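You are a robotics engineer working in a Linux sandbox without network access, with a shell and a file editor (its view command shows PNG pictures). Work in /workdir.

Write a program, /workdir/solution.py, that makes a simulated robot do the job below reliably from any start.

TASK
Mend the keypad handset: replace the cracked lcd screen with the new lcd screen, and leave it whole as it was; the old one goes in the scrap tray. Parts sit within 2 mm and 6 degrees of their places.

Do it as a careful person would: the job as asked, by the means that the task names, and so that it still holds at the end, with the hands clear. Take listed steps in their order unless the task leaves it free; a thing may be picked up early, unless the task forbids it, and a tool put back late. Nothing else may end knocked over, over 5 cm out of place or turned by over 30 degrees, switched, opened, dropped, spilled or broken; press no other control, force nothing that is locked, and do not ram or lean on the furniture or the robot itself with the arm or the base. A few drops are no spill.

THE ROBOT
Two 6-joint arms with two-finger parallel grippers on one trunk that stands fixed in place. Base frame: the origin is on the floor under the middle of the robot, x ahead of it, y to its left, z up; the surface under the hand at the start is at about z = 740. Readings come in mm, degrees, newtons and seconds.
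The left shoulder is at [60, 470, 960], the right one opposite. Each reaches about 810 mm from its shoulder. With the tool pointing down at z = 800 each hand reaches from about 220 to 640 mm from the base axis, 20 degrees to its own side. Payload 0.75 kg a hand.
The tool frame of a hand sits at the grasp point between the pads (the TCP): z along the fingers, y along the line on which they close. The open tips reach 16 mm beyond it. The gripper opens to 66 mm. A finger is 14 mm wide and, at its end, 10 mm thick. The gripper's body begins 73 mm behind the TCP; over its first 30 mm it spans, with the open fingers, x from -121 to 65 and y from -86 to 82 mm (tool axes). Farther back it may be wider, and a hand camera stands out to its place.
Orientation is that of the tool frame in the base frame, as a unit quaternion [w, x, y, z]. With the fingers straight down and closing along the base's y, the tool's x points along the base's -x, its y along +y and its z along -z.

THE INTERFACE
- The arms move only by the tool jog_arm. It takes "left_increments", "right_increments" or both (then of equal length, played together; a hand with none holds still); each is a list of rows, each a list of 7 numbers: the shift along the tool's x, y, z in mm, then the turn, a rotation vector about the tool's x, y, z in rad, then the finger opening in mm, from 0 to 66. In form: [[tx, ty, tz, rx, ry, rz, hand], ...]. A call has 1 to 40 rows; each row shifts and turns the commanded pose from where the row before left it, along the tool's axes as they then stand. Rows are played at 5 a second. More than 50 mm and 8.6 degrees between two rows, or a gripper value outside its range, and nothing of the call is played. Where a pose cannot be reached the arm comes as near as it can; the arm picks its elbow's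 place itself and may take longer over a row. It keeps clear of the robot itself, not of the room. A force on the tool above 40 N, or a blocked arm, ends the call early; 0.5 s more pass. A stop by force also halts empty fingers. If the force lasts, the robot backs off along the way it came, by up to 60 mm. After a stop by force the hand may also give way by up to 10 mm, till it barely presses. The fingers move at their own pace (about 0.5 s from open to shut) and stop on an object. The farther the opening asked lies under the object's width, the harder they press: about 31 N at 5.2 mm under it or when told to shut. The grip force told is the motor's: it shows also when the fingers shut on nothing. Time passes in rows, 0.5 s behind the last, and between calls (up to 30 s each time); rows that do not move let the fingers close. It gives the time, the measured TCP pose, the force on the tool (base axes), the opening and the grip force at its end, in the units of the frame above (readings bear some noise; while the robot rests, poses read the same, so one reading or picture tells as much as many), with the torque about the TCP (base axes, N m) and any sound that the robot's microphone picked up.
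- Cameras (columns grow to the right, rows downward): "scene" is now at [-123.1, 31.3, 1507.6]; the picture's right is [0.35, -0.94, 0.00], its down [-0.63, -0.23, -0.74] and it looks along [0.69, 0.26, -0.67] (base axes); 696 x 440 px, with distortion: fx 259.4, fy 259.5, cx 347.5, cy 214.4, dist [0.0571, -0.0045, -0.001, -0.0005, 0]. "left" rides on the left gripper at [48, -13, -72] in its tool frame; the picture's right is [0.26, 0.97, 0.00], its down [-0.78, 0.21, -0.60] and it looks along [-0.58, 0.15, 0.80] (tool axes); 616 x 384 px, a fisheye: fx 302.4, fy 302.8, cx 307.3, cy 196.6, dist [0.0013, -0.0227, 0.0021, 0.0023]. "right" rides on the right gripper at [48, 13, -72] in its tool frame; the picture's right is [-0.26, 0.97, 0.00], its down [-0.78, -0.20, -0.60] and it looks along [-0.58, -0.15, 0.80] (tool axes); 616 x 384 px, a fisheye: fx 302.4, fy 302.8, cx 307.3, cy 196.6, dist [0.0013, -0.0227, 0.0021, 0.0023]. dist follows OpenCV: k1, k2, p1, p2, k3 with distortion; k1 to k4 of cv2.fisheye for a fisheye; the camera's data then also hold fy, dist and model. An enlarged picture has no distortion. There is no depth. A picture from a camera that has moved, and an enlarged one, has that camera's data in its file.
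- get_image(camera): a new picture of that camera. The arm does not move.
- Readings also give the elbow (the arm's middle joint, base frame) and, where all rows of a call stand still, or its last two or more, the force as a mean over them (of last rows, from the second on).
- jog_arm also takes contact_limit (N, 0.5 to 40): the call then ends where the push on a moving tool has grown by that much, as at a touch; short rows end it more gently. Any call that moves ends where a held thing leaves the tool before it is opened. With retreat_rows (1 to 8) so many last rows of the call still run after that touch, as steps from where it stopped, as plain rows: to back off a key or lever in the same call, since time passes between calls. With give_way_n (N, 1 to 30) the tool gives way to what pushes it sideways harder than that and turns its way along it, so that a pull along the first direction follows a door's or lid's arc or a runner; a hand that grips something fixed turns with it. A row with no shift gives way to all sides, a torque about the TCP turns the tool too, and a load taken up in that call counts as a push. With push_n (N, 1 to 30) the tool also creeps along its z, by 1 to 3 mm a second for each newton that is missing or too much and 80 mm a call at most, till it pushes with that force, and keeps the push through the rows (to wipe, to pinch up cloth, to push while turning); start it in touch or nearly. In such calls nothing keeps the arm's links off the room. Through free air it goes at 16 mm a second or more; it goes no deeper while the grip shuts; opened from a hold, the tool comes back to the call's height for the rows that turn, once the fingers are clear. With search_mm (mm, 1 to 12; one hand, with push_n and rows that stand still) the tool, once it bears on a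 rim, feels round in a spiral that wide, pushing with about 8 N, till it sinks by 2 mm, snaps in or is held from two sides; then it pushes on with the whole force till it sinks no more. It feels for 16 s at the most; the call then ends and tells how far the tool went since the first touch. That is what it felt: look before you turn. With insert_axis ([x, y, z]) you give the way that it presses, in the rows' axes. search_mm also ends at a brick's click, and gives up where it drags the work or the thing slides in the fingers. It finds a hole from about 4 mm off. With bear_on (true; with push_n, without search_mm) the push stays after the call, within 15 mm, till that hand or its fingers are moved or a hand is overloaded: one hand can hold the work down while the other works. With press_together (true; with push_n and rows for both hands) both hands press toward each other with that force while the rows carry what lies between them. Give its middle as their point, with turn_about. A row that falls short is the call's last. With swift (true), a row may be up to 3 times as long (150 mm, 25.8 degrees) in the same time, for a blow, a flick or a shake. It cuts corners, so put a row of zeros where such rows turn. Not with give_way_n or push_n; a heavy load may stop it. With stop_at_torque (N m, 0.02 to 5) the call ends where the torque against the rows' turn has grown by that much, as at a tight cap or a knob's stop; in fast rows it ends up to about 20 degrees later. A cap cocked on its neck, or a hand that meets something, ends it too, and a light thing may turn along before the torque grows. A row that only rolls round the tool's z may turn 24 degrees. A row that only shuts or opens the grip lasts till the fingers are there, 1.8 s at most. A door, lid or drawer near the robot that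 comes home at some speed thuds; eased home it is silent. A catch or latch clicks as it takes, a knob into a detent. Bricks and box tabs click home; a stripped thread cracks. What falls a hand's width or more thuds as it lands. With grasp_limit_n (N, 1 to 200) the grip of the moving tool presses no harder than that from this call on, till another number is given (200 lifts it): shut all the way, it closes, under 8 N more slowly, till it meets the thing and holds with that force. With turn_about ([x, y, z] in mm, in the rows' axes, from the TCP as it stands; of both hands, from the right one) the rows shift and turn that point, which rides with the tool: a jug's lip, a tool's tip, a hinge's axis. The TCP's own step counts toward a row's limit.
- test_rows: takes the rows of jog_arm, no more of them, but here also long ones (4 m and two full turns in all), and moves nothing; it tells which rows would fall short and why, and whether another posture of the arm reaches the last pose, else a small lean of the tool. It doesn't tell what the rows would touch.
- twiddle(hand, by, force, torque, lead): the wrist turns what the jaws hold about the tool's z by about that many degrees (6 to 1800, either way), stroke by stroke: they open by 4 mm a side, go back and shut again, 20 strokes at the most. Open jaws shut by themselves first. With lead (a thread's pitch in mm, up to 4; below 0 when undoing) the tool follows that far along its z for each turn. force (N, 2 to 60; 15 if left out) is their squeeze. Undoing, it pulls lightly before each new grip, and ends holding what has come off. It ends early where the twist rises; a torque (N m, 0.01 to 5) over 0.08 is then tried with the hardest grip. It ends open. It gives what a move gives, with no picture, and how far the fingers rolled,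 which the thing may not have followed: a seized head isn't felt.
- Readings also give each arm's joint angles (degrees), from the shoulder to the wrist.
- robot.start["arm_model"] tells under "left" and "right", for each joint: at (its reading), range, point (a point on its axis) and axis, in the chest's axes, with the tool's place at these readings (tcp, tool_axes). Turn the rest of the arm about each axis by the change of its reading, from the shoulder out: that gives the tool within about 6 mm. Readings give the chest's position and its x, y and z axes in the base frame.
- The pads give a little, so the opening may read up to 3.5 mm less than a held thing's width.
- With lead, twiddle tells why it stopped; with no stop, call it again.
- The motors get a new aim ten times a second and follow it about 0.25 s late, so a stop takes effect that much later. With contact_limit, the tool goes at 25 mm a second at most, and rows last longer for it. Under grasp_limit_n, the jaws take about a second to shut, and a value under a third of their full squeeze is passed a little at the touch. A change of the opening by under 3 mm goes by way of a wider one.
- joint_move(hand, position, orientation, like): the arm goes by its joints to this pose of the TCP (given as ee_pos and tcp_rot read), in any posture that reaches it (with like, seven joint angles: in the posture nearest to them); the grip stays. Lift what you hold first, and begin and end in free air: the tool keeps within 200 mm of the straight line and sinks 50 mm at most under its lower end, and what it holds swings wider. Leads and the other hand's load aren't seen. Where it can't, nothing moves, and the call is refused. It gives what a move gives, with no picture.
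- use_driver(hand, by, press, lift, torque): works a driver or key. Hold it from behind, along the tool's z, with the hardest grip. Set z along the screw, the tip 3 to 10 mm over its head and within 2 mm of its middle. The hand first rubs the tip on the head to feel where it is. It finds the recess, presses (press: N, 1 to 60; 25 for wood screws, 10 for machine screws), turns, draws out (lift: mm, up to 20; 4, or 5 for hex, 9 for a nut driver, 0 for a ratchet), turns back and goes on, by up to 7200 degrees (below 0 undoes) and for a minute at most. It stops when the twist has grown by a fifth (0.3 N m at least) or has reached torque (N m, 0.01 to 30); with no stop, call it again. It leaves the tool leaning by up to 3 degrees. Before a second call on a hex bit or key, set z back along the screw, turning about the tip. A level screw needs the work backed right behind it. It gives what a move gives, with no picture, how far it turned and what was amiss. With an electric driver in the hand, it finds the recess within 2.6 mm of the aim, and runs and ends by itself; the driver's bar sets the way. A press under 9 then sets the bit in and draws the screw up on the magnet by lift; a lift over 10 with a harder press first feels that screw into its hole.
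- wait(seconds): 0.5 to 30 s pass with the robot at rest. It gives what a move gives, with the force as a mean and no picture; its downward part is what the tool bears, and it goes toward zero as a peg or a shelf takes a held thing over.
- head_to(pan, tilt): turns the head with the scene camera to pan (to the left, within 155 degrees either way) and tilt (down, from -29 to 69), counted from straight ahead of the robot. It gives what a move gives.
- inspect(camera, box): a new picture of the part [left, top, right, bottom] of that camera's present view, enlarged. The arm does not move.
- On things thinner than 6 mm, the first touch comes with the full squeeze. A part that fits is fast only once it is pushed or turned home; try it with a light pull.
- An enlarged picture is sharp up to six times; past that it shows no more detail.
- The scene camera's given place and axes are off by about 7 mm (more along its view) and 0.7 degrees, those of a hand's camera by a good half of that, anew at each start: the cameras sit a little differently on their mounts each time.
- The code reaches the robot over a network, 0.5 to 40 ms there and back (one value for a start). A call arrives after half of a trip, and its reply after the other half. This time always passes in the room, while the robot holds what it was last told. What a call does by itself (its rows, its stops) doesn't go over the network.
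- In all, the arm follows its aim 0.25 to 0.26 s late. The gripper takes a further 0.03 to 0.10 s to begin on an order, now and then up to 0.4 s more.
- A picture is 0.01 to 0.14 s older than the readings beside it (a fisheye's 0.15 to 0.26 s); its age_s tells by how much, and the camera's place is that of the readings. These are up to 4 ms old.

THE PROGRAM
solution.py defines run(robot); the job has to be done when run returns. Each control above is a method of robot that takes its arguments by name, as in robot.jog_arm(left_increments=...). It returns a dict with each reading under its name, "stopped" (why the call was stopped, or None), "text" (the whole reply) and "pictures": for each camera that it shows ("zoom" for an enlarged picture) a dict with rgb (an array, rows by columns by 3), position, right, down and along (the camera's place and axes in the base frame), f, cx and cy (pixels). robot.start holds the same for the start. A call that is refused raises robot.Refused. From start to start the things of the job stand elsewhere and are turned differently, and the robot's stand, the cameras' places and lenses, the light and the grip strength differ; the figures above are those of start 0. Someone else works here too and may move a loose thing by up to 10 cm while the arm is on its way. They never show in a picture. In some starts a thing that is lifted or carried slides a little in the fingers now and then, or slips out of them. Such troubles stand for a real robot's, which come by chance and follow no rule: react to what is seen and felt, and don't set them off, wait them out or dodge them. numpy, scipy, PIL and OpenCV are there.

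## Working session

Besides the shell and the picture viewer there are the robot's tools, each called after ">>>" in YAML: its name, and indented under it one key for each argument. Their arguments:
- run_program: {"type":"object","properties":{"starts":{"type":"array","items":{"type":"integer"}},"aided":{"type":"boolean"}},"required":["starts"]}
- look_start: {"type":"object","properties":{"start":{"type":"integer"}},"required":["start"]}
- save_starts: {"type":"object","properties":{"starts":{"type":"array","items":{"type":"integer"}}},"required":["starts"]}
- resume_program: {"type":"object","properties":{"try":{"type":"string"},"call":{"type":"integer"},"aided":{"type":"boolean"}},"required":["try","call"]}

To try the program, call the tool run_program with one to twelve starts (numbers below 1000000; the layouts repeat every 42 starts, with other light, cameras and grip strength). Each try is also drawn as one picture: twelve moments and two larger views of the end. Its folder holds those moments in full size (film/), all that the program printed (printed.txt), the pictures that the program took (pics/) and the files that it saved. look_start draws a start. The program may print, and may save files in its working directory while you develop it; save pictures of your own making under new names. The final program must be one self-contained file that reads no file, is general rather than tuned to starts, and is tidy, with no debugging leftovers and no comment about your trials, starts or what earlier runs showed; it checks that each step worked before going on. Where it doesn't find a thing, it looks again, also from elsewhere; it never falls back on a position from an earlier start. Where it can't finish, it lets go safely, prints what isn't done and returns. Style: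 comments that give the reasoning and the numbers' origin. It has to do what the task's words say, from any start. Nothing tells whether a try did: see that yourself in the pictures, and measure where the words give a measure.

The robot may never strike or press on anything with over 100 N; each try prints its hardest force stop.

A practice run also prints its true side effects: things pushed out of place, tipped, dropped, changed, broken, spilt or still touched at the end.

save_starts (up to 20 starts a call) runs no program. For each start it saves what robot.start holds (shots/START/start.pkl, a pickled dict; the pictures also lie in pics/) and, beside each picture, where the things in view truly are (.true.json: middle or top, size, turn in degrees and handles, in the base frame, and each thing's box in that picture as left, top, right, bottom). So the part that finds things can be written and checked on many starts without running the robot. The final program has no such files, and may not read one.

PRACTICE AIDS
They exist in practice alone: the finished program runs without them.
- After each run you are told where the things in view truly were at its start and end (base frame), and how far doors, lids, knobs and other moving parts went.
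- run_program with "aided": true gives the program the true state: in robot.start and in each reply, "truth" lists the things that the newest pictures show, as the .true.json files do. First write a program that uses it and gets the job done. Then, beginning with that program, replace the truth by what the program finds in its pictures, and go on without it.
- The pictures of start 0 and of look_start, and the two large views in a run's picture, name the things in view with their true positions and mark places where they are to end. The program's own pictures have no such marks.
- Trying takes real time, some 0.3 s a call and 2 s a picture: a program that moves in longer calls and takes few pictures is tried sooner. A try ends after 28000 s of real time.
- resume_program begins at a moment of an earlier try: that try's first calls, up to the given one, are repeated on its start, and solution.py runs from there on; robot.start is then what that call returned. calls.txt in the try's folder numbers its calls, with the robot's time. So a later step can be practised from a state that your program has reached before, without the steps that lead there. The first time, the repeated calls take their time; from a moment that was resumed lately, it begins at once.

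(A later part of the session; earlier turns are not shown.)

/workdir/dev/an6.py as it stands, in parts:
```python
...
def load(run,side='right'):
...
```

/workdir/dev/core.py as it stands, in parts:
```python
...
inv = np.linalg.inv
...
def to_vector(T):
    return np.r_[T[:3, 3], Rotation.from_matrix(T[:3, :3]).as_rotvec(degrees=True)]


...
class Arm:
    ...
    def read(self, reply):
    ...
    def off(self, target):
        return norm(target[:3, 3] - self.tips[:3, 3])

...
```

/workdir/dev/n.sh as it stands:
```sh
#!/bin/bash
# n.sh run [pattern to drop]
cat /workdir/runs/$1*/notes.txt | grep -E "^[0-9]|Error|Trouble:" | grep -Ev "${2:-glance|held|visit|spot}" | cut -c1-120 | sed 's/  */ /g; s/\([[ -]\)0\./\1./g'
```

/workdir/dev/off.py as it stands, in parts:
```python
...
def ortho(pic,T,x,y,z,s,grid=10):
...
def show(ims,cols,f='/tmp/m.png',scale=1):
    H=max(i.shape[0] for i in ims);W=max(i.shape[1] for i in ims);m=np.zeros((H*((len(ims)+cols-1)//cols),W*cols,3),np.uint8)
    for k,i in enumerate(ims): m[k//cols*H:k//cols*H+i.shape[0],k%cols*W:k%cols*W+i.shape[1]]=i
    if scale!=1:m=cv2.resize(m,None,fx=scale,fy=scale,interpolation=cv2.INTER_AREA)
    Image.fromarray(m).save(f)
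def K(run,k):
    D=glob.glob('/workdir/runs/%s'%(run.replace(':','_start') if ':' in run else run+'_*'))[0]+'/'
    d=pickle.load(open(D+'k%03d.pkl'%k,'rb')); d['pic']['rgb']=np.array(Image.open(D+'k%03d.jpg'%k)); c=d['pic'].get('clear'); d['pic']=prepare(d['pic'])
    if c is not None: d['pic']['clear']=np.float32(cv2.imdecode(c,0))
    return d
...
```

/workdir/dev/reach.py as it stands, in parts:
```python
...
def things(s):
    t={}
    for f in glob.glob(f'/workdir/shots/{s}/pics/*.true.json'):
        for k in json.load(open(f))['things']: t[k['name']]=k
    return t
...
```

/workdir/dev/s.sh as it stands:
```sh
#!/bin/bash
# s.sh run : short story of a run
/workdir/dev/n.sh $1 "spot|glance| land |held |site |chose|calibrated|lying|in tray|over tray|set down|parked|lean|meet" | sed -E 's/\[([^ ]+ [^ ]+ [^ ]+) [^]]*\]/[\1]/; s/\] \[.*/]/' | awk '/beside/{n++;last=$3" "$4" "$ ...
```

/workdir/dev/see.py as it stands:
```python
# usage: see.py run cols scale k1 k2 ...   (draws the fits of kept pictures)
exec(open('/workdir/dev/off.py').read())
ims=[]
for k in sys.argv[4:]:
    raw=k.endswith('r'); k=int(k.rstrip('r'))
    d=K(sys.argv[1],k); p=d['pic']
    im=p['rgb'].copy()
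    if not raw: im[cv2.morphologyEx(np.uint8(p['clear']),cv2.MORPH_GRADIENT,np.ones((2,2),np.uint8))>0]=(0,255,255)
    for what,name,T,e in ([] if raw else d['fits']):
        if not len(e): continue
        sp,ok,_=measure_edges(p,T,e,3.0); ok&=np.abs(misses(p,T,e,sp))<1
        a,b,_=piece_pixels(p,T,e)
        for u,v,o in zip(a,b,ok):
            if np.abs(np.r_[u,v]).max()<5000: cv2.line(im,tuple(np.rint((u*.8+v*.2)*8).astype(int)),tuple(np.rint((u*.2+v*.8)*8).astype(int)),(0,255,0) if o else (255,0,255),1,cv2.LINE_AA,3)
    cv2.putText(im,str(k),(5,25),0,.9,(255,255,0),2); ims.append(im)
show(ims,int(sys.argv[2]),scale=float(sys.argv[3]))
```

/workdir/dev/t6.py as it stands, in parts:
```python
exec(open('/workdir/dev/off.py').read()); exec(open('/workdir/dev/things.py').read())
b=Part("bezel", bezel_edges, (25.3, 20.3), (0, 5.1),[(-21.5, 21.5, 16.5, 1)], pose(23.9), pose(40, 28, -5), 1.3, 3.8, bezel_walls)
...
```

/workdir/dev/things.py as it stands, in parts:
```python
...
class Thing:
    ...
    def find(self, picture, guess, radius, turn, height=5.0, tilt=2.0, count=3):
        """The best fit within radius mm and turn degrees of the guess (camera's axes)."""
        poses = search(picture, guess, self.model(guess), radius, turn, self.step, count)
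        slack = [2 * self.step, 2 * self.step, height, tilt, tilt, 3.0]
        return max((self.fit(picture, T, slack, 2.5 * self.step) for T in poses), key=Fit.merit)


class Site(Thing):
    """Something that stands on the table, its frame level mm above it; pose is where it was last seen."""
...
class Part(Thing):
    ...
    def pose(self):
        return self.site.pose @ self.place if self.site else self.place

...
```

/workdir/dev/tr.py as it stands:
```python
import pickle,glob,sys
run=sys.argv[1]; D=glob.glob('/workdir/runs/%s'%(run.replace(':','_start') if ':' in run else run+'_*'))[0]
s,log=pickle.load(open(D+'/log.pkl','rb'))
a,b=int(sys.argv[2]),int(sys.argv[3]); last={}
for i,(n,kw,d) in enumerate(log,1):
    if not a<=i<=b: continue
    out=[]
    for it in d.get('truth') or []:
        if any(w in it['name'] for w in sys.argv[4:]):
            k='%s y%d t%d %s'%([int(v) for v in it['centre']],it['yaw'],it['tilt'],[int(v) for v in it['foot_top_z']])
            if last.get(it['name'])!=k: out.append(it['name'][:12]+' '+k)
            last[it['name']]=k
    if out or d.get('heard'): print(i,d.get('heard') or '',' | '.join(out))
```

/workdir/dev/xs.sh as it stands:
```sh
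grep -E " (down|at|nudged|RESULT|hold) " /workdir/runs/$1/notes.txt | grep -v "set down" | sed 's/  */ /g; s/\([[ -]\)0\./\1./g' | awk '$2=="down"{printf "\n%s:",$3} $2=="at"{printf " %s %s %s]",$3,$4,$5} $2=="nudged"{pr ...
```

>>> run_program:
  starts: [0,9,3,7,5,16]
  aided: true

```text
start 0: the program ran to its end; ended at 893 s after 502 calls; force stops 0; side effects: none; picture: runs/033_start0/film.png
truly, at the start (base frame, mm): new lcd screen middle [358.0, -122.0, 755.0], turned -104.0 degrees; keypad middle [387.0, 0.0, 774.0], turned -90.0 degrees; phone front middle [415.0, 0.0, 772.0], turned -90.0 degrees; cracked lcd screen middle [439.0, 0.0, 772.0], turned -90.0 degrees; scrap top [416.0, 205.0, 744.0], turned -59.0 degrees; spare screen board middle [394.0, -160.0, 750.0], turned -104.0 degrees; scrap tray middle [416.0, 205.0, 751.0], turned -59.0 degrees; phone holder middle [415.0, 0.0, 753.0], turned -90.0 degrees; keypad phone leaflet middle [668.0, 77.0, 873.0], turned -74.0 degrees; replacement screen middle [355.0, -483.0, 754.0], turned -90.0 degrees
truly, at the end (base frame, mm): new lcd screen middle [439.0, 0.0, 772.0], turned -90.0 degrees; keypad phone middle [415.0, 0.0, 767.0], turned -90.0 degrees; keypad middle [387.0, 0.0, 774.0], turned -90.0 degrees; screen bezel middle [439.0, 0.0, 773.0], turned -90.0 degrees; phone front middle [415.0, 0.0, 772.0], turned -90.0 degrees; cracked lcd screen middle [418.0, 204.0, 746.0], turned -126.0 degrees; scrap top [416.0, 205.0, 744.0], turned -59.0 degrees; replacement screen middle [355.0, -483.0, 754.0], turned -90.0 degrees; scrap tray middle [416.0, 205.0, 751.0], turned -59.0 degrees; spare screen board middle [394.0, -160.0, 750.0], turned -104.0 degrees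; purple phone middle [355.0, -575.0, 757.0], turned -90.0 degrees; pressure plate middle [515.0, -483.0, 757.0], turned -90.0 degrees; phone board middle [435.0, -575.0, 746.0], turned -90.0 degrees; folded blue t-shirt middle [455.0, 596.0, 769.0], turned -89.0 degrees; folded blue t-shirt middle [461.0, 588.0, 749.0], turned -91.0 degrees; foam pad middle [515.0, -575.0, 755.0], turned -90.0 degrees
calls 502 downs 29 stirs 59 lands 44 ['208   TROUBLE the new screen does not go into its seat', '322   TROUBLE the new screen does not go into its seat']

start 9: the program ran to its end; ended at 474 s after 273 calls; force stops 0; side effects: none; picture: runs/033_start9/film.png
truly, at the start (base frame, mm): new lcd screen middle [322.0, -175.0, 755.0], turned -81.0 degrees; keypad phone middle [365.0, 0.0, 767.0], turned -90.0 degrees; keypad middle [337.0, 0.0, 774.0], turned -90.0 degrees; phone front middle [365.0, 0.0, 772.0], turned -90.0 degrees; cracked lcd screen middle [389.0, 0.0, 772.0], turned -90.0 degrees; scrap top [316.0, 139.0, 744.0], turned -112.0 degrees; spare screen board middle [370.0, -196.0, 750.0], turned -81.0 degrees; scrap tray middle [316.0, 139.0, 751.0], turned -112.0 degrees; phone holder middle [365.0, 0.0, 753.0], turned -90.0 degrees; keypad phone leaflet middle [636.0, -29.0, 873.0], turned -105.0 degrees; replacement screen middle [305.0, -483.0, 754.0], turned -90.0 degrees; pressure plate middle [465.0, -483.0, 757.0], turned -90.0 degrees
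truly, at the end (base frame, mm): new lcd screen middle [389.0, 0.0, 772.0], turned -90.0 degrees; keypad phone middle [365.0, 0.0, 767.0], turned -90.0 degrees; keypad middle [337.0, 0.0, 774.0], turned -90.0 degrees; screen bezel middle [389.0, 0.0, 773.0], turned -90.0 degrees; phone front middle [365.0, 0.0, 772.0], turned -90.0 degrees; cracked lcd screen middle [315.0, 139.0, 746.0], turned -143.0 degrees; scrap top [316.0, 139.0, 744.0], turned -112.0 degrees; replacement screen middle [305.0, -483.0, 754.0], turned -90.0 degrees; spare screen board middle [370.0, -196.0, 750.0], turned -81.0 degrees; scrap tray middle [316.0, 139.0, 751.0], turned -112.0 degrees; pressure plate middle [465.0, -483.0, 757.0], turned -90.0 degrees; purple phone middle [305.0, -575.0, 757.0], turned -90.0 degrees; phone board middle [385.0, -575.0, 746.0], turned -90.0 degrees; folded blue t-shirt middle [405.0, 596.0, 769.0], turned -89.0 degrees; folded blue t-shirt middle [411.0, 588.0, 749.0], turned -91.0 degrees; foam pad middle [465.0, -575.0, 755.0], turned -90.0 degrees
calls 273 downs 6 stirs 6 lands 15 ['63   TROUBLE the right arm was stopped: stopped in row 6 (right hand): the held thing left', '98   TROUBLE the left arm was stopped: stopped in row 8 (left hand): the held thing left t']

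start 3: the program ran to its end; ended at 359 s after 180 calls; force stops 0; side effects: none; picture: runs/033_start3/film.png
truly, at the start (base frame, mm): new lcd screen middle [408.0, -206.0, 755.0], turned -91.0 degrees; keypad phone middle [465.0, -100.0, 767.0], turned -90.0 degrees; keypad middle [437.0, -100.0, 774.0], turned -90.0 degrees; screen bezel middle [489.0, -100.0, 773.0], turned -90.0 degrees; phone front middle [465.0, -100.0, 772.0], turned -90.0 degrees; cracked lcd screen middle [489.0, -100.0, 772.0], turned -90.0 degrees; scrap top [402.0, 105.0, 744.0], turned -87.0 degrees; spare screen board middle [451.0, -235.0, 750.0], turned -91.0 degrees; scrap tray middle [402.0, 105.0, 751.0], turned -87.0 degrees; phone holder middle [465.0, -100.0, 753.0], turned -90.0 degrees; replacement screen middle [405.0, -583.0, 754.0], turned -90.0 degrees; pressure plate middle [565.0, -583.0, 757.0], turned -90.0 degrees; keypad phone leaflet middle [789.0, -232.0, 873.0], turned -106.0 degrees; purple phone middle [405.0, -675.0, 757.0], turned -90.0 degrees; phone board middle [485.0, -675.0, 746.0], turned -90.0 degrees; foam pad middle [565.0, -675.0, 755.0], turned -90.0 degrees
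truly, at the end (base frame, mm): new lcd screen middle [489.0, -100.0, 772.0], turned -90.0 degrees; keypad phone middle [465.0, -100.0, 767.0], turned -90.0 degrees; keypad middle [437.0, -100.0, 774.0], turned -90.0 degrees; screen bezel middle [489.0, -100.0, 773.0], turned -90.0 degrees; phone front middle [465.0, -100.0, 772.0], turned -90.0 degrees; cracked lcd screen middle [400.0, 104.0, 746.0], turned -32.0 degrees; scrap top [402.0, 105.0, 744.0], turned -87.0 degrees; spare screen board middle [451.0, -235.0, 750.0], turned -91.0 degrees; folded blue t-shirt middle [505.0, 496.0, 769.0], turned -89.0 degrees; folded blue t-shirt middle [511.0, 488.0, 749.0], turned -91.0 degrees; scrap tray middle [402.0, 105.0, 751.0], turned -87.0 degrees; replacement screen middle [405.0, -583.0, 754.0], turned -90.0 degrees; phone holder middle [465.0, -100.0, 753.0], turned -90.0 degrees; purple phone middle [405.0, -675.0, 757.0], turned -90.0 degrees; pressure plate middle [565.0, -583.0, 757.0], turned -90.0 degrees
calls 180 downs 2 stirs 2 lands 14 ['118   TROUBLE the new screen has slid in the fingers']

start 7: the program ran to its end; ended at 500 s after 247 calls; force stops 0; side effects: none; picture: runs/033_start7/film.png
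truly, at the start (base frame, mm): new lcd screen middle [393.0, -171.0, 755.0], turned -79.0 degrees; keypad phone middle [415.0, 0.0, 767.0], turned -90.0 degrees; keypad middle [387.0, 0.0, 774.0], turned -90.0 degrees; phone front middle [415.0, 0.0, 772.0], turned -90.0 degrees; cracked lcd screen middle [439.0, 0.0, 772.0], turned -90.0 degrees; scrap top [361.0, 173.0, 744.0], turned -92.0 degrees; scrap tray middle [361.0, 173.0, 751.0], turned -92.0 degrees; phone holder middle [415.0, 0.0, 753.0], turned -90.0 degrees; spare screen board middle [442.0, -190.0, 750.0], turned -79.0 degrees; keypad phone leaflet middle [727.0, 110.0, 873.0], turned -74.0 degrees; replacement screen middle [355.0, -483.0, 754.0], turned -90.0 degrees
truly, at the end (base frame, mm): new lcd screen middle [439.0, 0.0, 772.0], turned -89.0 degrees; keypad phone middle [415.0, 0.0, 767.0], turned -90.0 degrees; keypad middle [387.0, 0.0, 774.0], turned -90.0 degrees; screen bezel middle [439.0, 0.0, 773.0], turned -90.0 degrees; phone front middle [415.0, 0.0, 772.0], turned -90.0 degrees; cracked lcd screen middle [360.0, 176.0, 746.0], turned -135.0 degrees; scrap top [361.0, 173.0, 744.0], turned -92.0 degrees; replacement screen middle [355.0, -483.0, 754.0], turned -90.0 degrees; scrap tray middle [361.0, 173.0, 751.0], turned -92.0 degrees; spare screen board middle [442.0, -191.0, 750.0], turned -80.0 degrees; purple phone middle [355.0, -575.0, 757.0], turned -90.0 degrees; pressure plate middle [515.0, -483.0, 757.0], turned -90.0 degrees; phone board middle [435.0, -575.0, 746.0], turned -90.0 degrees; folded blue t-shirt middle [455.0, 596.0, 769.0], turned -89.0 degrees; folded blue t-shirt middle [461.0, 588.0, 749.0], turned -91.0 degrees; foam pad middle [515.0,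 -575.0, 755.0], turned -90.0 degrees
calls 247 downs 4 stirs 5 lands 20 ['177   TROUBLE the right arm was stopped: stopped in row 10 (right hand): the held thing le']

start 5: the program ran to its end; ended at 575 s after 287 calls; force stops 0; side effects: none; picture: runs/033_start5/film.png
truly, at the start (base frame, mm): new lcd screen middle [374.0, -130.0, 755.0], turned -70.0 degrees; keypad phone middle [365.0, 50.0, 767.0], turned -90.0 degrees; keypad middle [337.0, 50.0, 774.0], turned -90.0 degrees; screen bezel middle [389.0, 50.0, 773.0], turned -90.0 degrees; phone front middle [365.0, 50.0, 772.0], turned -90.0 degrees; cracked lcd screen middle [389.0, 50.0, 772.0], turned -90.0 degrees; scrap top [365.0, 198.0, 744.0], turned -130.0 degrees; scrap tray middle [365.0, 198.0, 751.0], turned -130.0 degrees; spare screen board middle [425.0, -141.0, 750.0], turned -70.0 degrees; phone holder middle [365.0, 50.0, 753.0], turned -90.0 degrees; keypad phone leaflet middle [676.0, 100.0, 873.0], turned -85.0 degrees; replacement screen middle [305.0, -433.0, 754.0], turned -90.0 degrees; folded blue t-shirt middle [405.0, 646.0, 769.0], turned -89.0 degrees; folded blue t-shirt middle [411.0, 638.0, 749.0], turned -91.0 degrees; pressure plate middle [465.0, -433.0, 757.0], turned -90.0 degrees
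truly, at the end (base frame, mm): new lcd screen middle [389.0, 50.0, 772.0], turned -90.0 degrees; keypad phone middle [365.0, 50.0, 767.0], turned -90.0 degrees; keypad middle [337.0, 50.0, 774.0], turned -90.0 degrees; screen bezel middle [389.0, 50.0, 773.0], turned -90.0 degrees; phone front middle [365.0, 50.0, 772.0], turned -90.0 degrees; cracked lcd screen middle [364.0, 203.0, 746.0], turned -127.0 degrees; scrap top [365.0, 198.0, 744.0], turned -130.0 degrees; replacement screen middle [305.0, -433.0, 754.0], turned -90.0 degrees; scrap tray middle [365.0, 198.0, 751.0], turned -130.0 degrees; pressure plate middle [465.0, -433.0, 757.0], turned -90.0 degrees; purple phone middle [305.0, -525.0, 757.0], turned -90.0 degrees; phone board middle [385.0, -525.0, 746.0], turned -90.0 degrees; spare screen board middle [430.0, -149.0, 750.0], turned -70.0 degrees; foam pad middle [465.0, -525.0, 755.0], turned -90.0 degrees; phone holder middle [365.0, 50.0, 753.0], turned -90.0 degrees; bed pad middle [305.0, -617.0, 755.0], turned -90.0 degrees
calls 287 downs 3 stirs 2 lands 19 ['61   TROUBLE the right arm was stopped: stopped in row 10 (right hand): the held thing lef', '162   TROUBLE the fingers do not get down beside the bezel', '175   TROUBLE the fingers do not get down beside the bezel', '189   TROUBLE the fingers do not get down beside the bezel', '202   TROUBLE the fingers do not get down beside the bezel']

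start 16: the program ran to its end; ended at 567 s after 269 calls; force stops 0; side effects: none; picture: runs/033_start16/film.png
truly, at the start (base frame, mm): new lcd screen middle [320.0, -89.0, 755.0], turned -106.0 degrees; keypad middle [387.0, 50.0, 774.0], turned -90.0 degrees; phone front middle [415.0, 50.0, 772.0], turned -90.0 degrees; cracked lcd screen middle [439.0, 50.0, 772.0], turned -90.0 degrees; scrap top [375.0, 229.0, 744.0], turned -85.0 degrees; spare screen board middle [354.0, -128.0, 750.0], turned -106.0 degrees; scrap tray middle [375.0, 229.0, 751.0], turned -85.0 degrees; phone holder middle [415.0, 50.0, 753.0], turned -90.0 degrees
truly, at the end (base frame, mm): new lcd screen middle [439.0, 50.0, 772.0], turned -90.0 degrees; keypad phone middle [415.0, 50.0, 767.0], turned -90.0 degrees; keypad middle [387.0, 50.0, 774.0], turned -90.0 degrees; screen bezel middle [439.0, 50.0, 773.0], turned -90.0 degrees; phone front middle [415.0, 50.0, 772.0], turned -90.0 degrees; cracked lcd screen middle [376.0, 229.0, 746.0], turned -126.0 degrees; scrap top [376.0, 228.0, 744.0], turned -85.0 degrees; replacement screen middle [355.0, -433.0, 754.0], turned -90.0 degrees; scrap tray middle [376.0, 228.0, 751.0], turned -85.0 degrees; purple phone middle [355.0, -525.0, 757.0], turned -90.0 degrees; spare screen board middle [354.0, -128.0, 750.0], turned -106.0 degrees; pressure plate middle [515.0, -433.0, 757.0], turned -90.0 degrees; phone board middle [435.0, -525.0, 746.0], turned -90.0 degrees; foam pad middle [515.0, -525.0, 755.0], turned -90.0 degrees; bed pad middle [355.0, -617.0, 755.0], turned -90.0 degrees; phone holder middle [415.0, 50.0, 753.0], turned -90.0 degrees
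calls 269 downs 3 stirs 2 lands 22 ['63   TROUBLE the right arm was stopped: stopped in row 6 (right hand): the held thing left', '131   TROUBLE the new screen has slid in the fingers']
```

```bash
cd /workdir; for s in 0 9 3 7 5 16; do echo "## $s"; dev/s.sh 033_start$s 520; done
```

```text
## 0
 met right [1.50 1.79 -.28]]
16 park front: 1x[-.02 -.29 .21] gripped [-.31 .39 .31] 49.5 pop
38 park bezel: 1x[.22 .21 -.27] pop gripped [.93 -.37 1.59] 39.8
62 scrap cracked: met left [-1.58 -1.48 .31]] 2x[.48 -.07 .47] gripped [.39 .25 .11] 34.8
96 seat new: 4x[.28 -.31 .05] gripped [1.69 .61 -.09] 35.0 down [.69 .77 1.22] at [.55 .13 1.42] S at [2.81 .91 1.56] down [.55 .65 1.00] at [.57 .75 1.58] S at [2.06 .57 1.45] S at [1.67 1.99 1.61] down [-.04 .40 1.18] at [-.00 .23 1.57] S at [1.50 .76 1.38] S at [2.09 .90 1.56] down [.53 .82 1.04] at [.27 .77 1.60] S at [1.82 .76 1.53] S at [1.92 .86 1.60] S at [2.51 .58 1.67] down [.25 .53 1.21] at [.19 .76 1.67] S at [1.63 .90 1.64] S at [2.47 2.64 1.58] down [-.15 .64 1.32] at [-.26 .60 1.57] S at [.87 .81 1.5
208 seat new: down [-.14 .31 .97] at [-.27 .30 1.41] S at [-.21 .55 1.34] S at [1.29 .77 1.46] S at [2.36 .83 1.56] down [-.20 .35 .94] at [-.33 .41 1.38] S at [.86 .78 1.45] S at [2.82 .59 1.28] down [.47 .67 1.19] at [.58 .26 1.64] S at [2.97 1.76 1.60] down [-.31 .49 1.09] at [-.24 .63 1.42] S at [.63 .81 1.51] S at [2.57 .59 1.35] down [.02 .08 1.06] at [-.33 .61 1.32] S at [.13 .66 1.44] S at [1.72 .70 1.30] N at [.10 -.12 1.44] S at [-.20 .52 1.22] N at [-.21 .48 1.38] down [.05 -.12 1.57] at [.10 .50 1.73] S
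322 seat new: down [-.30 .12 .77] at [-.35 .33 1.22] N at [-.20 .27 1.30] S at [.78 .56 1.32] S at [2.03 .54 1.41] S at [2.79 .49 1.24] down [-.13 .05 .86] at [-.08 .04 1.77] S at [2.56 .33 1.40] down [-.33 .50 1.02] at [-.39 .41 1.20] N at [-.29 -.17 1.25] N at [-.13 .48 1.27] N at [-.18 -.39 1.55] S at [.14 .59 1.55] S at [1.86 .75 1.72] down [.06 .83 1.31] at [-.07 .62 1.68] S at [-.39 .35 1.28] N at [-.19 .22 1.49] S at [-.07 .44 1.52] S at [-.00 .43 1.67] S at [.12 .56 1.77] down [-.38 .30 .83] at [-.46 .33 1.
440 seat bezel: 2x[-.34 .07 .23] gripped [.04 -.07 .20] 40.1 down [.05 .18 .59] at [-.03 -.14 3.51] S at [-.62 .75 1.42] snap S at [-.94 .04 .05]
471 seat front: 1x[.42 .04 .08] gripped [.87 1.31 .21] 49.3 down [-.18 -.11 -.26] at [-.33 -.08 2.12] S at [.00 .35 1.50] snap S at [-.02 -.02 -.15]
## 9
 met right [.33 .29 -.05]]
16 park front: 3x[.01 .25 .50] gripped [-.30 -.15 -.09] 49.3 pop
42 park bezel: 2x[.68 .31 .21] gripped [-.16 -.07 -.19] 39.8 pop
63 park bezel: k17 found bezel 55/55+40 [36.49 -159.74 -26.22]
71 scrap cracked: met left [-1.13 -3.58 .10]] 2x[-.61 -.24 .41] gripped [.65 .07 .21] 34.7
98 scrap cracked: k25 found cracked screen 61/61+0 [-43.64 142.64 -26.02]
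106 seat new: 1x[-.03 -.32 -.04] gripped [.70 -.54 .20] 35.0 down [.01 -1.03 1.17] at [.13 -.65 1.68] S at [-.05 -.19 .85]
135 seat bezel: 3x[-.32 .33 -.15] gripped [1.19 -.37 .10] 39.7 down [.33 -.30 -.76] at [.27 -.13 2.06] S at [.22 .36 .10] N at [-.29 -.35 .03] N at [.25 .39 .04] N at [.11 -.08 -.17] N at [.19 .06 -.19] down [-.26 .05 -.69] at [-.29 -.03 1.70] S at [.20 .34 .05] N at [.07 .28 -.05] N at [-.47 -.25 -.07] N at [-.23 -.04 -.17] N at [.11 .30 .07] down [.11 .07 .20] at [.38 .16 2.89] S at [-.07 .23 .28] N at [.07 .25 .05] N at [-.04 -.07 .01] N at [-.03 -.00 .01] N at [.12 .21 .10] down [-.66 -.11 -.55] at [-.52 -.04 1
236 seat front: 1x[.83 .13 -.31] gripped [.69 .03 -.10] 49.1 down [.63 .12 .01] at [.43 .08 2.10] S at [.65 .13 .65] N at [.45 .05 .64] snap N at [-.12 -.03 .23]
## 3
 met right [-2.38 -.81 .18]]
16 park front: 2x[.44 .31 .21] gripped [.37 -.30 -.02] 49.5 pop
40 park bezel: 3x[-.20 .30 .03] gripped [.54 -.41 -.10] 39.9 pop
66 scrap cracked: 4x[.17 -.03 .51] gripped [-.43 -.31 .01] 34.8
97 seat new: 1x[-.45 .20 -.34] gripped [.37 -1.23 .20] 35.0 TROUBLE the new screen has slid in the fingers
118 seat new:
124 seat bezel: 1x[.20 .21 -.07] gripped [-.06 .27 .11] 39.9 down [.19 -.09 -.41] at [.25 .10 2.63] snap S at [-.02 .08 -.07]
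151 seat front: 1x[-.26 -.13 -.15] gripped [.76 -.95 .01] 49.4 down [.49 .22 .37] at [.40 .08 2.51] snap S at [.03 .00 .02]
## 7
 met right [2.69 -.76 -.62]]
16 park front: 6x[.65 -.42 -.16] pop gripped [-1.29 .41 1.01] 49.3
49 park bezel: 3x[.87 -.43 -.36] pop gripped [-.68 .13 .30] 39.6
75 scrap cracked: met left [1.62 .76 -.32]] 2x[-.13 -.34 .56] gripped [.97 -.16 .40] 34.7
109 seat new: 7x[-.08 -.40 .38] gripped [.66 .15 .11] 34.7 down [.21 .35 -.30] at [-.01 .25 .24]
149 seat bezel: 1x[.38 .24 .43] gripped [.33 -.98 .20] 39.8 down [.95 .39 1.38] at [.80 .20 3.97] S at [.78 .77 3.54] S at [1.24 1.53 2.61]
177 seat bezel: k50 found bezel 63/67+1 [28.95 -.15 3.05] 2x[.09 .06 -.25] gripped [.97 -.22 .69] 39.8 down [-.53 -.33 -.82] at [-.07 -.50 2.12] snap S at [-.09 .08 -.23]
212 seat front: 3x[.22 .15 .47] gripped [-.42 -.43 .00] 49.4 down [-.00 1.71 2.41] at [-.02 1.64 4.90] S at [-.31 -.17 1.46] snap S at [-.00 .02 .26]
## 5
 met right [.53 -1.64 -.18]]
16 park front: 1x[-.01 .26 -.33] pop gripped [-.06 -.09 -.11] 49.7
44 park bezel: 2x[-.82 .33 -.51] pop gripped [-.23 -.45 1.39] 39.6
61 park bezel: k16 found bezel 55/55+25 [84.54 -105.40 -24.81]
69 scrap cracked: met left [2.61 3.35 -.19]] 7x[.19 .23 .85] gripped [.10 -.01 -.01] 34.7
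114 seat new: 4x[.25 .03 .16] gripped [-.08 -1.54 -.51] 34.8 down [-.37 .59 .52] at [-.50 .50 1.15] N at [-.55 -.28 .76]
152 seat bezel: 3xthe fingers do
162 seat bezel: 3xthe fingers do
175 seat bezel: 3xthe fingers do
189 seat bezel: 3xthe fingers do
202 seat bezel: 1x[-.57 .05 -.46] gripped [-.46 .09 .91] 49.4 set aside [-60.00 -100.00 -29.00] 2x[.00 -.20 -.37] gripped [.11 -.38 -.02] 39.8 down [.20 .32 -.23] at [.05 .57 2.28] snap S at [-1.05 .09 -.21]
258 seat front: 1x[-.20 -.01 .13] gripped [1.12 -1.04 .59] 49.7 down [-.88 -.26 1.25] at [-.60 -.02 3.28] snap S at [-.80 .02 .26]
## 16
 met right [-.96 1.53 .45]]
16 park front: 1x[.03 -.14 .37] gripped [.20 .21 .01] 49.4 pop, pop
38 park bezel: 4x[-1.16 -.19 -.32] gripped [-.20 -.13 1.00] 39.9
63 park bezel: k17 found bezel 43/43+38 [-17.64 -172.77 -25.54]
71 scrap cracked: met left [-.58 .65 .05]] 2x[-.61 -.34 .52] gripped [.82 .47 .11] 34.7
106 seat new: 1x[.12 .12 .21] gripped [.11 -.62 -.54] 34.7 TROUBLE the new screen has slid in the fingers
131 seat new: 4x[.24 -.28 .63] gripped [1.08 1.09 .40] 34.8 down [-.24 -.28 .29] at [-.60 -.29 .55]
167 seat bezel: 3x[-.90 .26 -.42] gripped [-1.16 -.08 .29] 49.8 set aside [80.00 -180.00 -29.00] 1x[-.23 -.33 .42] gripped [.58 .44 .24] 39.6 down [-.40 .03 .63] at [-.94 .31 2.60] S at [-.09 1.45 1.12] N at [-.34 -.53 1.24] N at [.20 .64 1.19] snap N at [-.86 -.08 -.26]
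236 seat front: 2x[-.05 -.33 -.16] gripped [.37 .11 -.13] 49.3 down [-.13 -.00 .41] at [-.63 -.03 2.85] snap S at [-.06 .02 .09]
```

```bash
cd /workdir; dev/n.sh 033_start0 "glance|site|spot| land " | awk '$1>=96 && $1<=125 || $1>=425 && $1<=442' | cut -c1-100; cat > dev/depths.py <<'EOF'
# depth of the tips in the held part at each first look, and lowest seat height
exec(open('/workdir/dev/off.py').read())
for D in sorted(glob.glob('/workdir/runs/%s*'%sys.argv[1])):
    out=[];prev=None
    for l in open(D+'/notes.txt'):
        if ' gripped' in l: prev=1
        if prev and ' held ' in l and ' k' in l:
            k=int(l.split()[1][1:]); d=pickle.load(open(D+'/k%03d.pkl'%k,'rb')); v=l[l.index('[')+1:l.index(']')].split()
            out.append('%s %s %s p%s'%(l.split()[3][:3],v[0],v[2],v[4])); prev=None
    print(D[-11:],' | '.join(out))
EOF
python3 dev/depths.py 033; python3 dev/depths.py 031
```

```text
96 k21 lying cracked screen 71/71+0 [4.09 202.80 -26.26 -.68 -2.13 -35.88]
96 in tray [.91 -2.40 1.49 -1.72 -1.20 -66.88]
96 ===== seat new screen
96 chose right (0, 0) -16.0 True 4
99 chose right (0, 0) -16.0 True 4
101 k22 lying new screen 71/71+0 [-59.54 -119.50 -18.27 .98 .78 -12.63]
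101 chose right (0, 0) -16.0 True 4
104 k23 lying new screen 65/71+0 [-59.30 -119.84 -18.10 .93 .87 -12.68]
107 k24 lying new screen 61/71+0 [-59.54 -120.00 -18.38 .94 .95 -12.65]
107 beside [-.60 .86 -.14]
109 k25 lying new screen 58/71+0 [-59.38 -119.94 -18.23 .93 .98 -12.69]
109 beside [-.74 -.46 -.17]
111 k26 lying new screen 60/71+0 [-58.76 -120.33 -18.24 .94 .89 -12.70]
111 beside [-.31 .47 .42]
113 k27 lying new screen 60/71+0 [-59.45 -120.03 -18.35 .97 1.02 -12.75]
113 beside [.28 -.31 .05]
115 gripped [1.69 .61 -.09 .07 -.07 .29] 35.0
120 k28 held new screen 69/71+0 [1.40 .59 .36 1.96 -.41 .18]
125 k29 held new screen 71/71+0 [-.09 .01 .09 -.01 .06 .03]
425 k152 held new screen 68/71+0 [-.00 -.01 .00 .02 -.04 .03]
425 at [-.03 .48 1.39 -1.07 -.72 .49]
426 stirred [4.90 7.00 6.80]
427 k153 held new screen 69/71+0 [.00 -.00 .01 -.01 -.08 .01]
427 at [.06 .62 1.57 -1.25 -.95 .58]
429 k154 held new screen 69/71+0 [-.02 .01 -.00 .01 .01 -.01]
430 down [-.44 .73 .59 .19 .04 -.03] [-9.20 -15.10 2.50]
431 k155 held new screen 69/71+0 [-.02 .00 -.02 -.02 .03 -.03]
431 at [-.49 .36 1.08 .07 .05 -.11]
435 nudged [-2.60 -1.70 6.10]
436 k156 held new screen 69/71+0 [.02 -.02 .00 -.01 -.01 -.01]
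436 at [-.43 .34 .98 -.15 -.25 .00]
440 k157 lying new screen 70/71+0 [23.23 .29 .24 .19 .13 -.12]
440 ===== seat bezel
440 chose right (0, 0) -16.0 True 4
442 k158 lying bezel 67/67+9 [22.33 -140.51 -25.50 .55 .73 -13.89]
442 chose right (0, 0) -16.0 True 4
/033_start0 fro -0.76 -0.19 p0.13 | bez -1.17 1.29 p0.09 | cra -0.71 0.27 p-0.13 | new 1.40 0.36 p-0.41 | bez -0.10 0.86 p0.39 | fro -0.06 0.05 p0.33
033_start16 fro -0.57 -0.02 p-0.29 | bez -1.34 -0.30 p0.07 | cra -0.98 0.01 p0.28 | new 0.47 -3.26 p0.08 | new 0.68 0.24 p-0.13 | bez -1.26 0.86 p0.99 | bez 0.01 -0.17 p-0.03 | fro 0.31 -0.04 p0.27
/033_start3 fro -0.16 0.00 p0.42 | bez -0.15 -0.21 p0.17 | cra -0.43 -0.15 p0.14 | new 0.54 -3.72 p-2.66 | bez 0.80 0.04 p-0.24 | fro 1.07 0.44 p-0.07
/033_start5 fro -0.45 -0.05 p-0.03 | cra -0.88 0.05 p-0.25 | new -0.31 0.18 p0.29 | bez -0.41 0.22 p-0.21 | bez 0.42 0.45 p-0.06 | fro -0.08 -4.75 p-0.12
/033_start7 fro -0.12 -3.37 p0.34 | bez -0.72 0.31 p0.11 | cra -0.00 0.39 p-0.61 | new 1.20 -0.12 p-0.10 | bez -0.86 0.34 p0.40 | bez 0.62 0.11 p0.16 | fro 0.48 0.56 p0.19
/033_start9 fro -0.01 -5.47 p0.35 | bez -0.41 -0.24 p-0.01 | cra 0.36 0.10 p0.22 | new 0.29 0.30 p-0.01 | bez -0.19 0.73 p0.16 | fro 0.00 -0.05 p0.14
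031_start10 fro 0.01 -2.59 p0.34 | bez 0.02 -0.23 p-0.12 | cra 0.27 -0.09 p0.11 | new 1.06 0.07 p-0.22 | bez -1.23 0.62 p1.52 | bez 0.70 -0.11 p0.05 | fro 1.33 0.52 p0.23
031_start11 fro 0.18 0.07 p0.03 | bez -0.10 -0.31 p-0.17 | cra 0.09 -0.07 p0.05 | new 0.45 -0.12 p0.07 | bez 0.79 0.89 p-0.15 | fro -0.22 0.50 p0.24
031_start12 fro 0.04 -0.07 p0.23 | bez -0.06 -0.26 p0.04 | cra 0.21 -0.16 p0.11 | new -0.56 -0.09 p0.17 | bez 0.79 0.23 p-0.01 | fro -0.42 0.24 p0.29
/031_start9 fro 0.04 -0.36 p0.31 | bez -0.10 -0.36 p-0.03 | cra 0.04 -0.04 p0.11 | new 0.21 -0.02 p0.16 | bez 0.32 0.64 p-0.39 | fro 1.41 0.29 p0.09
```

```bash
cd /workdir; dev/n.sh 033_start5 "glance|spot| land " | awk '$1>=152 && $1<=225' | cut -c1-100 | grep -v lying; python3 dev/tr.py 033:5 55 215 bezel board | head -20;  grep -E "lying bezel" runs/033_start5/notes.txt | head -12 | cut -c1-90; python3 dev/see.py 033:5 3 0.6 16 41 43 44 47 60
```

```text
152 ===== seat bezel
152 chose right (0, 0) -22.0 True 10
154 chose right (0, 0) -22.0 True 10
160 beside [-.48 .33 5.23]
162 beside [-1.25 -.69 5.25]
162 TROUBLE the fingers do not get down beside the bezel
162 ===== seat bezel
165 chose right (0, -10) -22.0 True 28
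167 chose right (0, -10) -22.0 True 28
173 beside [-1.27 .28 5.33]
175 beside [-.91 -.44 5.49]
175 TROUBLE the fingers do not get down beside the bezel
175 ===== seat bezel
178 chose right (0, 10) -24.0 True 38
181 chose right (0, 10) -24.0 True 50
187 beside [.24 -1.56 5.38]
189 beside [-.64 -1.01 5.47]
189 TROUBLE the fingers do not get down beside the bezel
189 ===== seat bezel
192 chose right (0, 0) -22.0 True 66
194 chose right (0, 0) -26.0 True 62
200 beside [-.20 .18 5.44]
202 beside [-.32 .01 5.61]
202 TROUBLE the fingers do not get down beside the bezel
202 ===== seat bezel
205 chose right (90, 0) -11.0 False 70
208 chose right (90, 0) -11.0 False 62
215 beside [-.57 .05 -.46]
217 gripped [-.46 .09 .91 -.37 -.08 .01] 49.4
219 set aside [-60.00 -100.00 -29.00 .00 .00 .00]
223 k60 held bezel 57/64+30 [-.41 -.40 .22 .03 -.21 -.02]
55  screen bezel [389, 50, 773] y-90 t0 [770, 775] | spare screen [425, -141, 750] y-70 t0 [740, 760]
57 pop screen bezel [389, 50, 774] y-90 t0 [771, 776]
58  screen bezel [389, 49, 781] y-90 t0 [778, 784]
59  screen bezel [388, 49, 793] y-90 t0 [791, 796]
60  screen bezel [389, 49, 796] y-90 t0 [793, 798]
61  screen bezel [444, -61, 747] y-75 t11 [740, 754]
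71  phone board [385, -525, 746] y-90 t0 [740, 753]
159  screen bezel [445, -61, 747] y-75 t11 [740, 753]
163  screen bezel [446, -62, 747] y-75 t11 [740, 753] | spare screen [427, -142, 750] y-70 t0 [740, 760]
164  screen bezel [446, -62, 747] y-76 t11 [740, 753] | spare screen [427, -143, 750] y-70 t0 [740, 760]
176  screen bezel [447, -63, 746] y-76 t10 [740, 753] | spare screen [428, -144, 750] y-70 t0 [740, 760]
177  screen bezel [447, -63, 747] y-76 t11 [740, 753] | spare screen [428, -145, 750] y-70 t0 [740, 760]
186  screen bezel [447, -63, 746] y-76 t10 [740, 753]
188  spare screen [428, -144, 750] y-70 t0 [740, 760]
190  screen bezel [448, -64, 746] y-76 t10 [740, 753] | spare screen [430, -146, 750] y-70 t0 [740, 760]
191  screen bezel [448, -65, 746] y-76 t10 [740, 753] | spare screen [429, -147, 750] y-70 t0 [740, 760]
201  spare screen [429, -146, 750] y-70 t0 [740, 760]
203  screen bezel [449, -66, 746] y-76 t10 [740, 753] | spare screen [431, -148, 750] y-70 t0 [740, 760]
204  screen bezel [449, -67, 746] y-76 t10 [740, 753] | spare screen [430, -149, 750] y-70 t0 [740, 760]
69 k17 lying bezel 67/67+20 [83.39 -106.24 -24.28 -11.14 -2.74 15.33]
154 k41 lying bezel 67/67+17 [85.32 -107.16 -24.99 -10.78 -3.00 14.88]
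157 k42 lying bezel 67/67+23 [85.64 -107.91 -24.74 -10.67 -3.07 14.84]
160 k43 lying bezel 67/67+23 [85.91 -107.90 -24.98 -10.45 -2.94 14.77]
162 k44 lying bezel 67/67+23 [86.15 -107.71 -24.96 -10.47 -2.97 14.80]
167 k45 lying bezel 67/67+19 [87.66 -109.02 -25.09 -10.44 -2.89 14.35]
170 k46 lying bezel 67/67+23 [87.83 -109.57 -25.26 -10.44 -2.91 14.34]
173 k47 lying bezel 67/67+23 [88.24 -109.63 -24.91 -10.10 -2.90 14.25]
175 k48 lying bezel 67/67+24 [88.37 -109.52 -24.96 -10.24 -2.64 14.26]
181 k49 lying bezel 67/67+17 [87.73 -108.89 -25.58 -10.01 -2.85 14.33]
184 k50 lying bezel 67/67+22 [88.16 -109.84 -25.03 -9.90 -2.95 14.23]
187 k51 lying bezel 67/67+21 [88.54 -109.82 -25.38 -9.71 -2.91 14.22]
```

View /tmp/m.png

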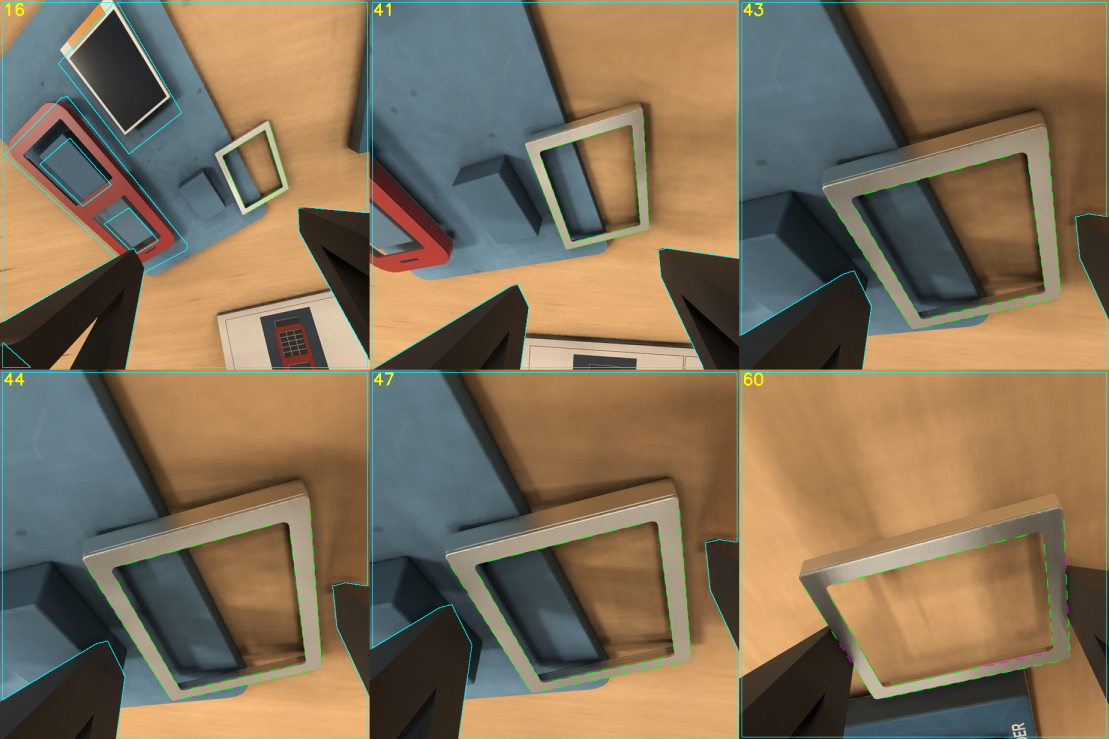

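```bash
cd /workdir; grep -E "site spare|spot spare|lying new|lean|lying front|parked" runs/033_start5/notes.txt | cut -c1-110; grep -E "(site|glance) phone" runs/033_start5/notes.txt | awk '$1<153' | tail -1; python3 - <<'EOF'
exec(open('/workdir/dev/off.py').read()); exec(open('/workdir/dev/things.py').read())
d=K('033:5',41); T=d['fits'][0][2]; print(to_vector(d['eye']@T))
b=Site("b", board_edges, (85, 65), 10,[])
g=inv(d['eye'])@pose(425,-141,750,yaw=20)
f=b.find(d['pic'],g,30,10,5,2); print(f.hits,f.shown,to_vector(d['eye']@f.T),f.spread); print(to_vector(inv(f.T)@T))
im=ortho(d['pic'],f.T,(0,100),(-10,100),3,7); show([im],1)
EOF
```

```text
6 k1 spot spare screen board 34/62+0 [442.17 -147.63 750.01 -0.11 -0.07 20.19]
14   lean 21.25 [0.00 0.00 0.00 0.17 -1.60 -0.06] [-12.41 -1.39 -2.09]
16 k4 lying new screen 71/71+0 [20.24 -178.82 -16.89 0.50 -0.05 20.13]
31 k8 site spare screen board 25/30+0 [437.25 -141.78 749.25 0.69 0.18 16.64]
35 k9 spot spare screen board 29/62+0 [423.26 -149.15 748.25 -0.12 -0.09 20.29]
37 k10 site spare screen board 28/28+0 [427.78 -144.65 749.42 0.91 0.25 16.64]
44 k11 lying front 74/91+0 [84.30 -214.15 -15.39 0.93 0.20 20.11]
44   parked [-0.69 2.78 -0.87 0.02 -0.09 -0.19]
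119 k30 lying new screen 71/71+0 [20.61 -182.17 -17.66 0.43 -0.08 19.52]
122 k31 lying new screen 63/71+0 [21.87 -183.05 -17.23 0.38 -0.47 19.37]
125 k32 lying new screen 61/71+0 [21.74 -183.20 -16.94 0.32 -0.42 19.26]
127 k33 lying new screen 61/71+0 [22.30 -183.60 -17.16 0.26 -0.41 19.28]
129 k34 lying new screen 59/71+0 [22.45 -182.63 -17.03 0.28 -0.46 19.35]
131 k35 lying new screen 59/71+0 [22.35 -182.94 -17.12 0.37 -0.65 19.39]
152 k40 lying new screen 71/71+0 [23.09 -0.18 0.08 -0.04 0.05 0.05]
260 k70 lying front 81/92+0 [89.80 -223.65 -15.14 1.07 0.43 19.64]
263 k71 lying front 63/92+0 [90.87 -223.87 -15.02 -0.24 0.01 19.58]
266 k72 lying front 61/90+0 [91.25 -223.80 -14.94 -0.01 0.15 19.59]
284 k77 lying front 77/92+0 [-0.82 0.00 0.11 0.05 -0.15 0.01]
152 k40 glance phone holder 56/67+124 [367.54 45.27 767.55 0.04 0.07 -3.55]
[446.10 -67.00 742.52 -10.86 -2.66 11.33]
20 26 [418.14 -143.94 750.06 0.46 -0.53 16.87] [2.09 0.18 0.90 0.52 1.75 0.54]
[49.00 65.46 -8.47 -11.52 -0.47 -5.42]
```

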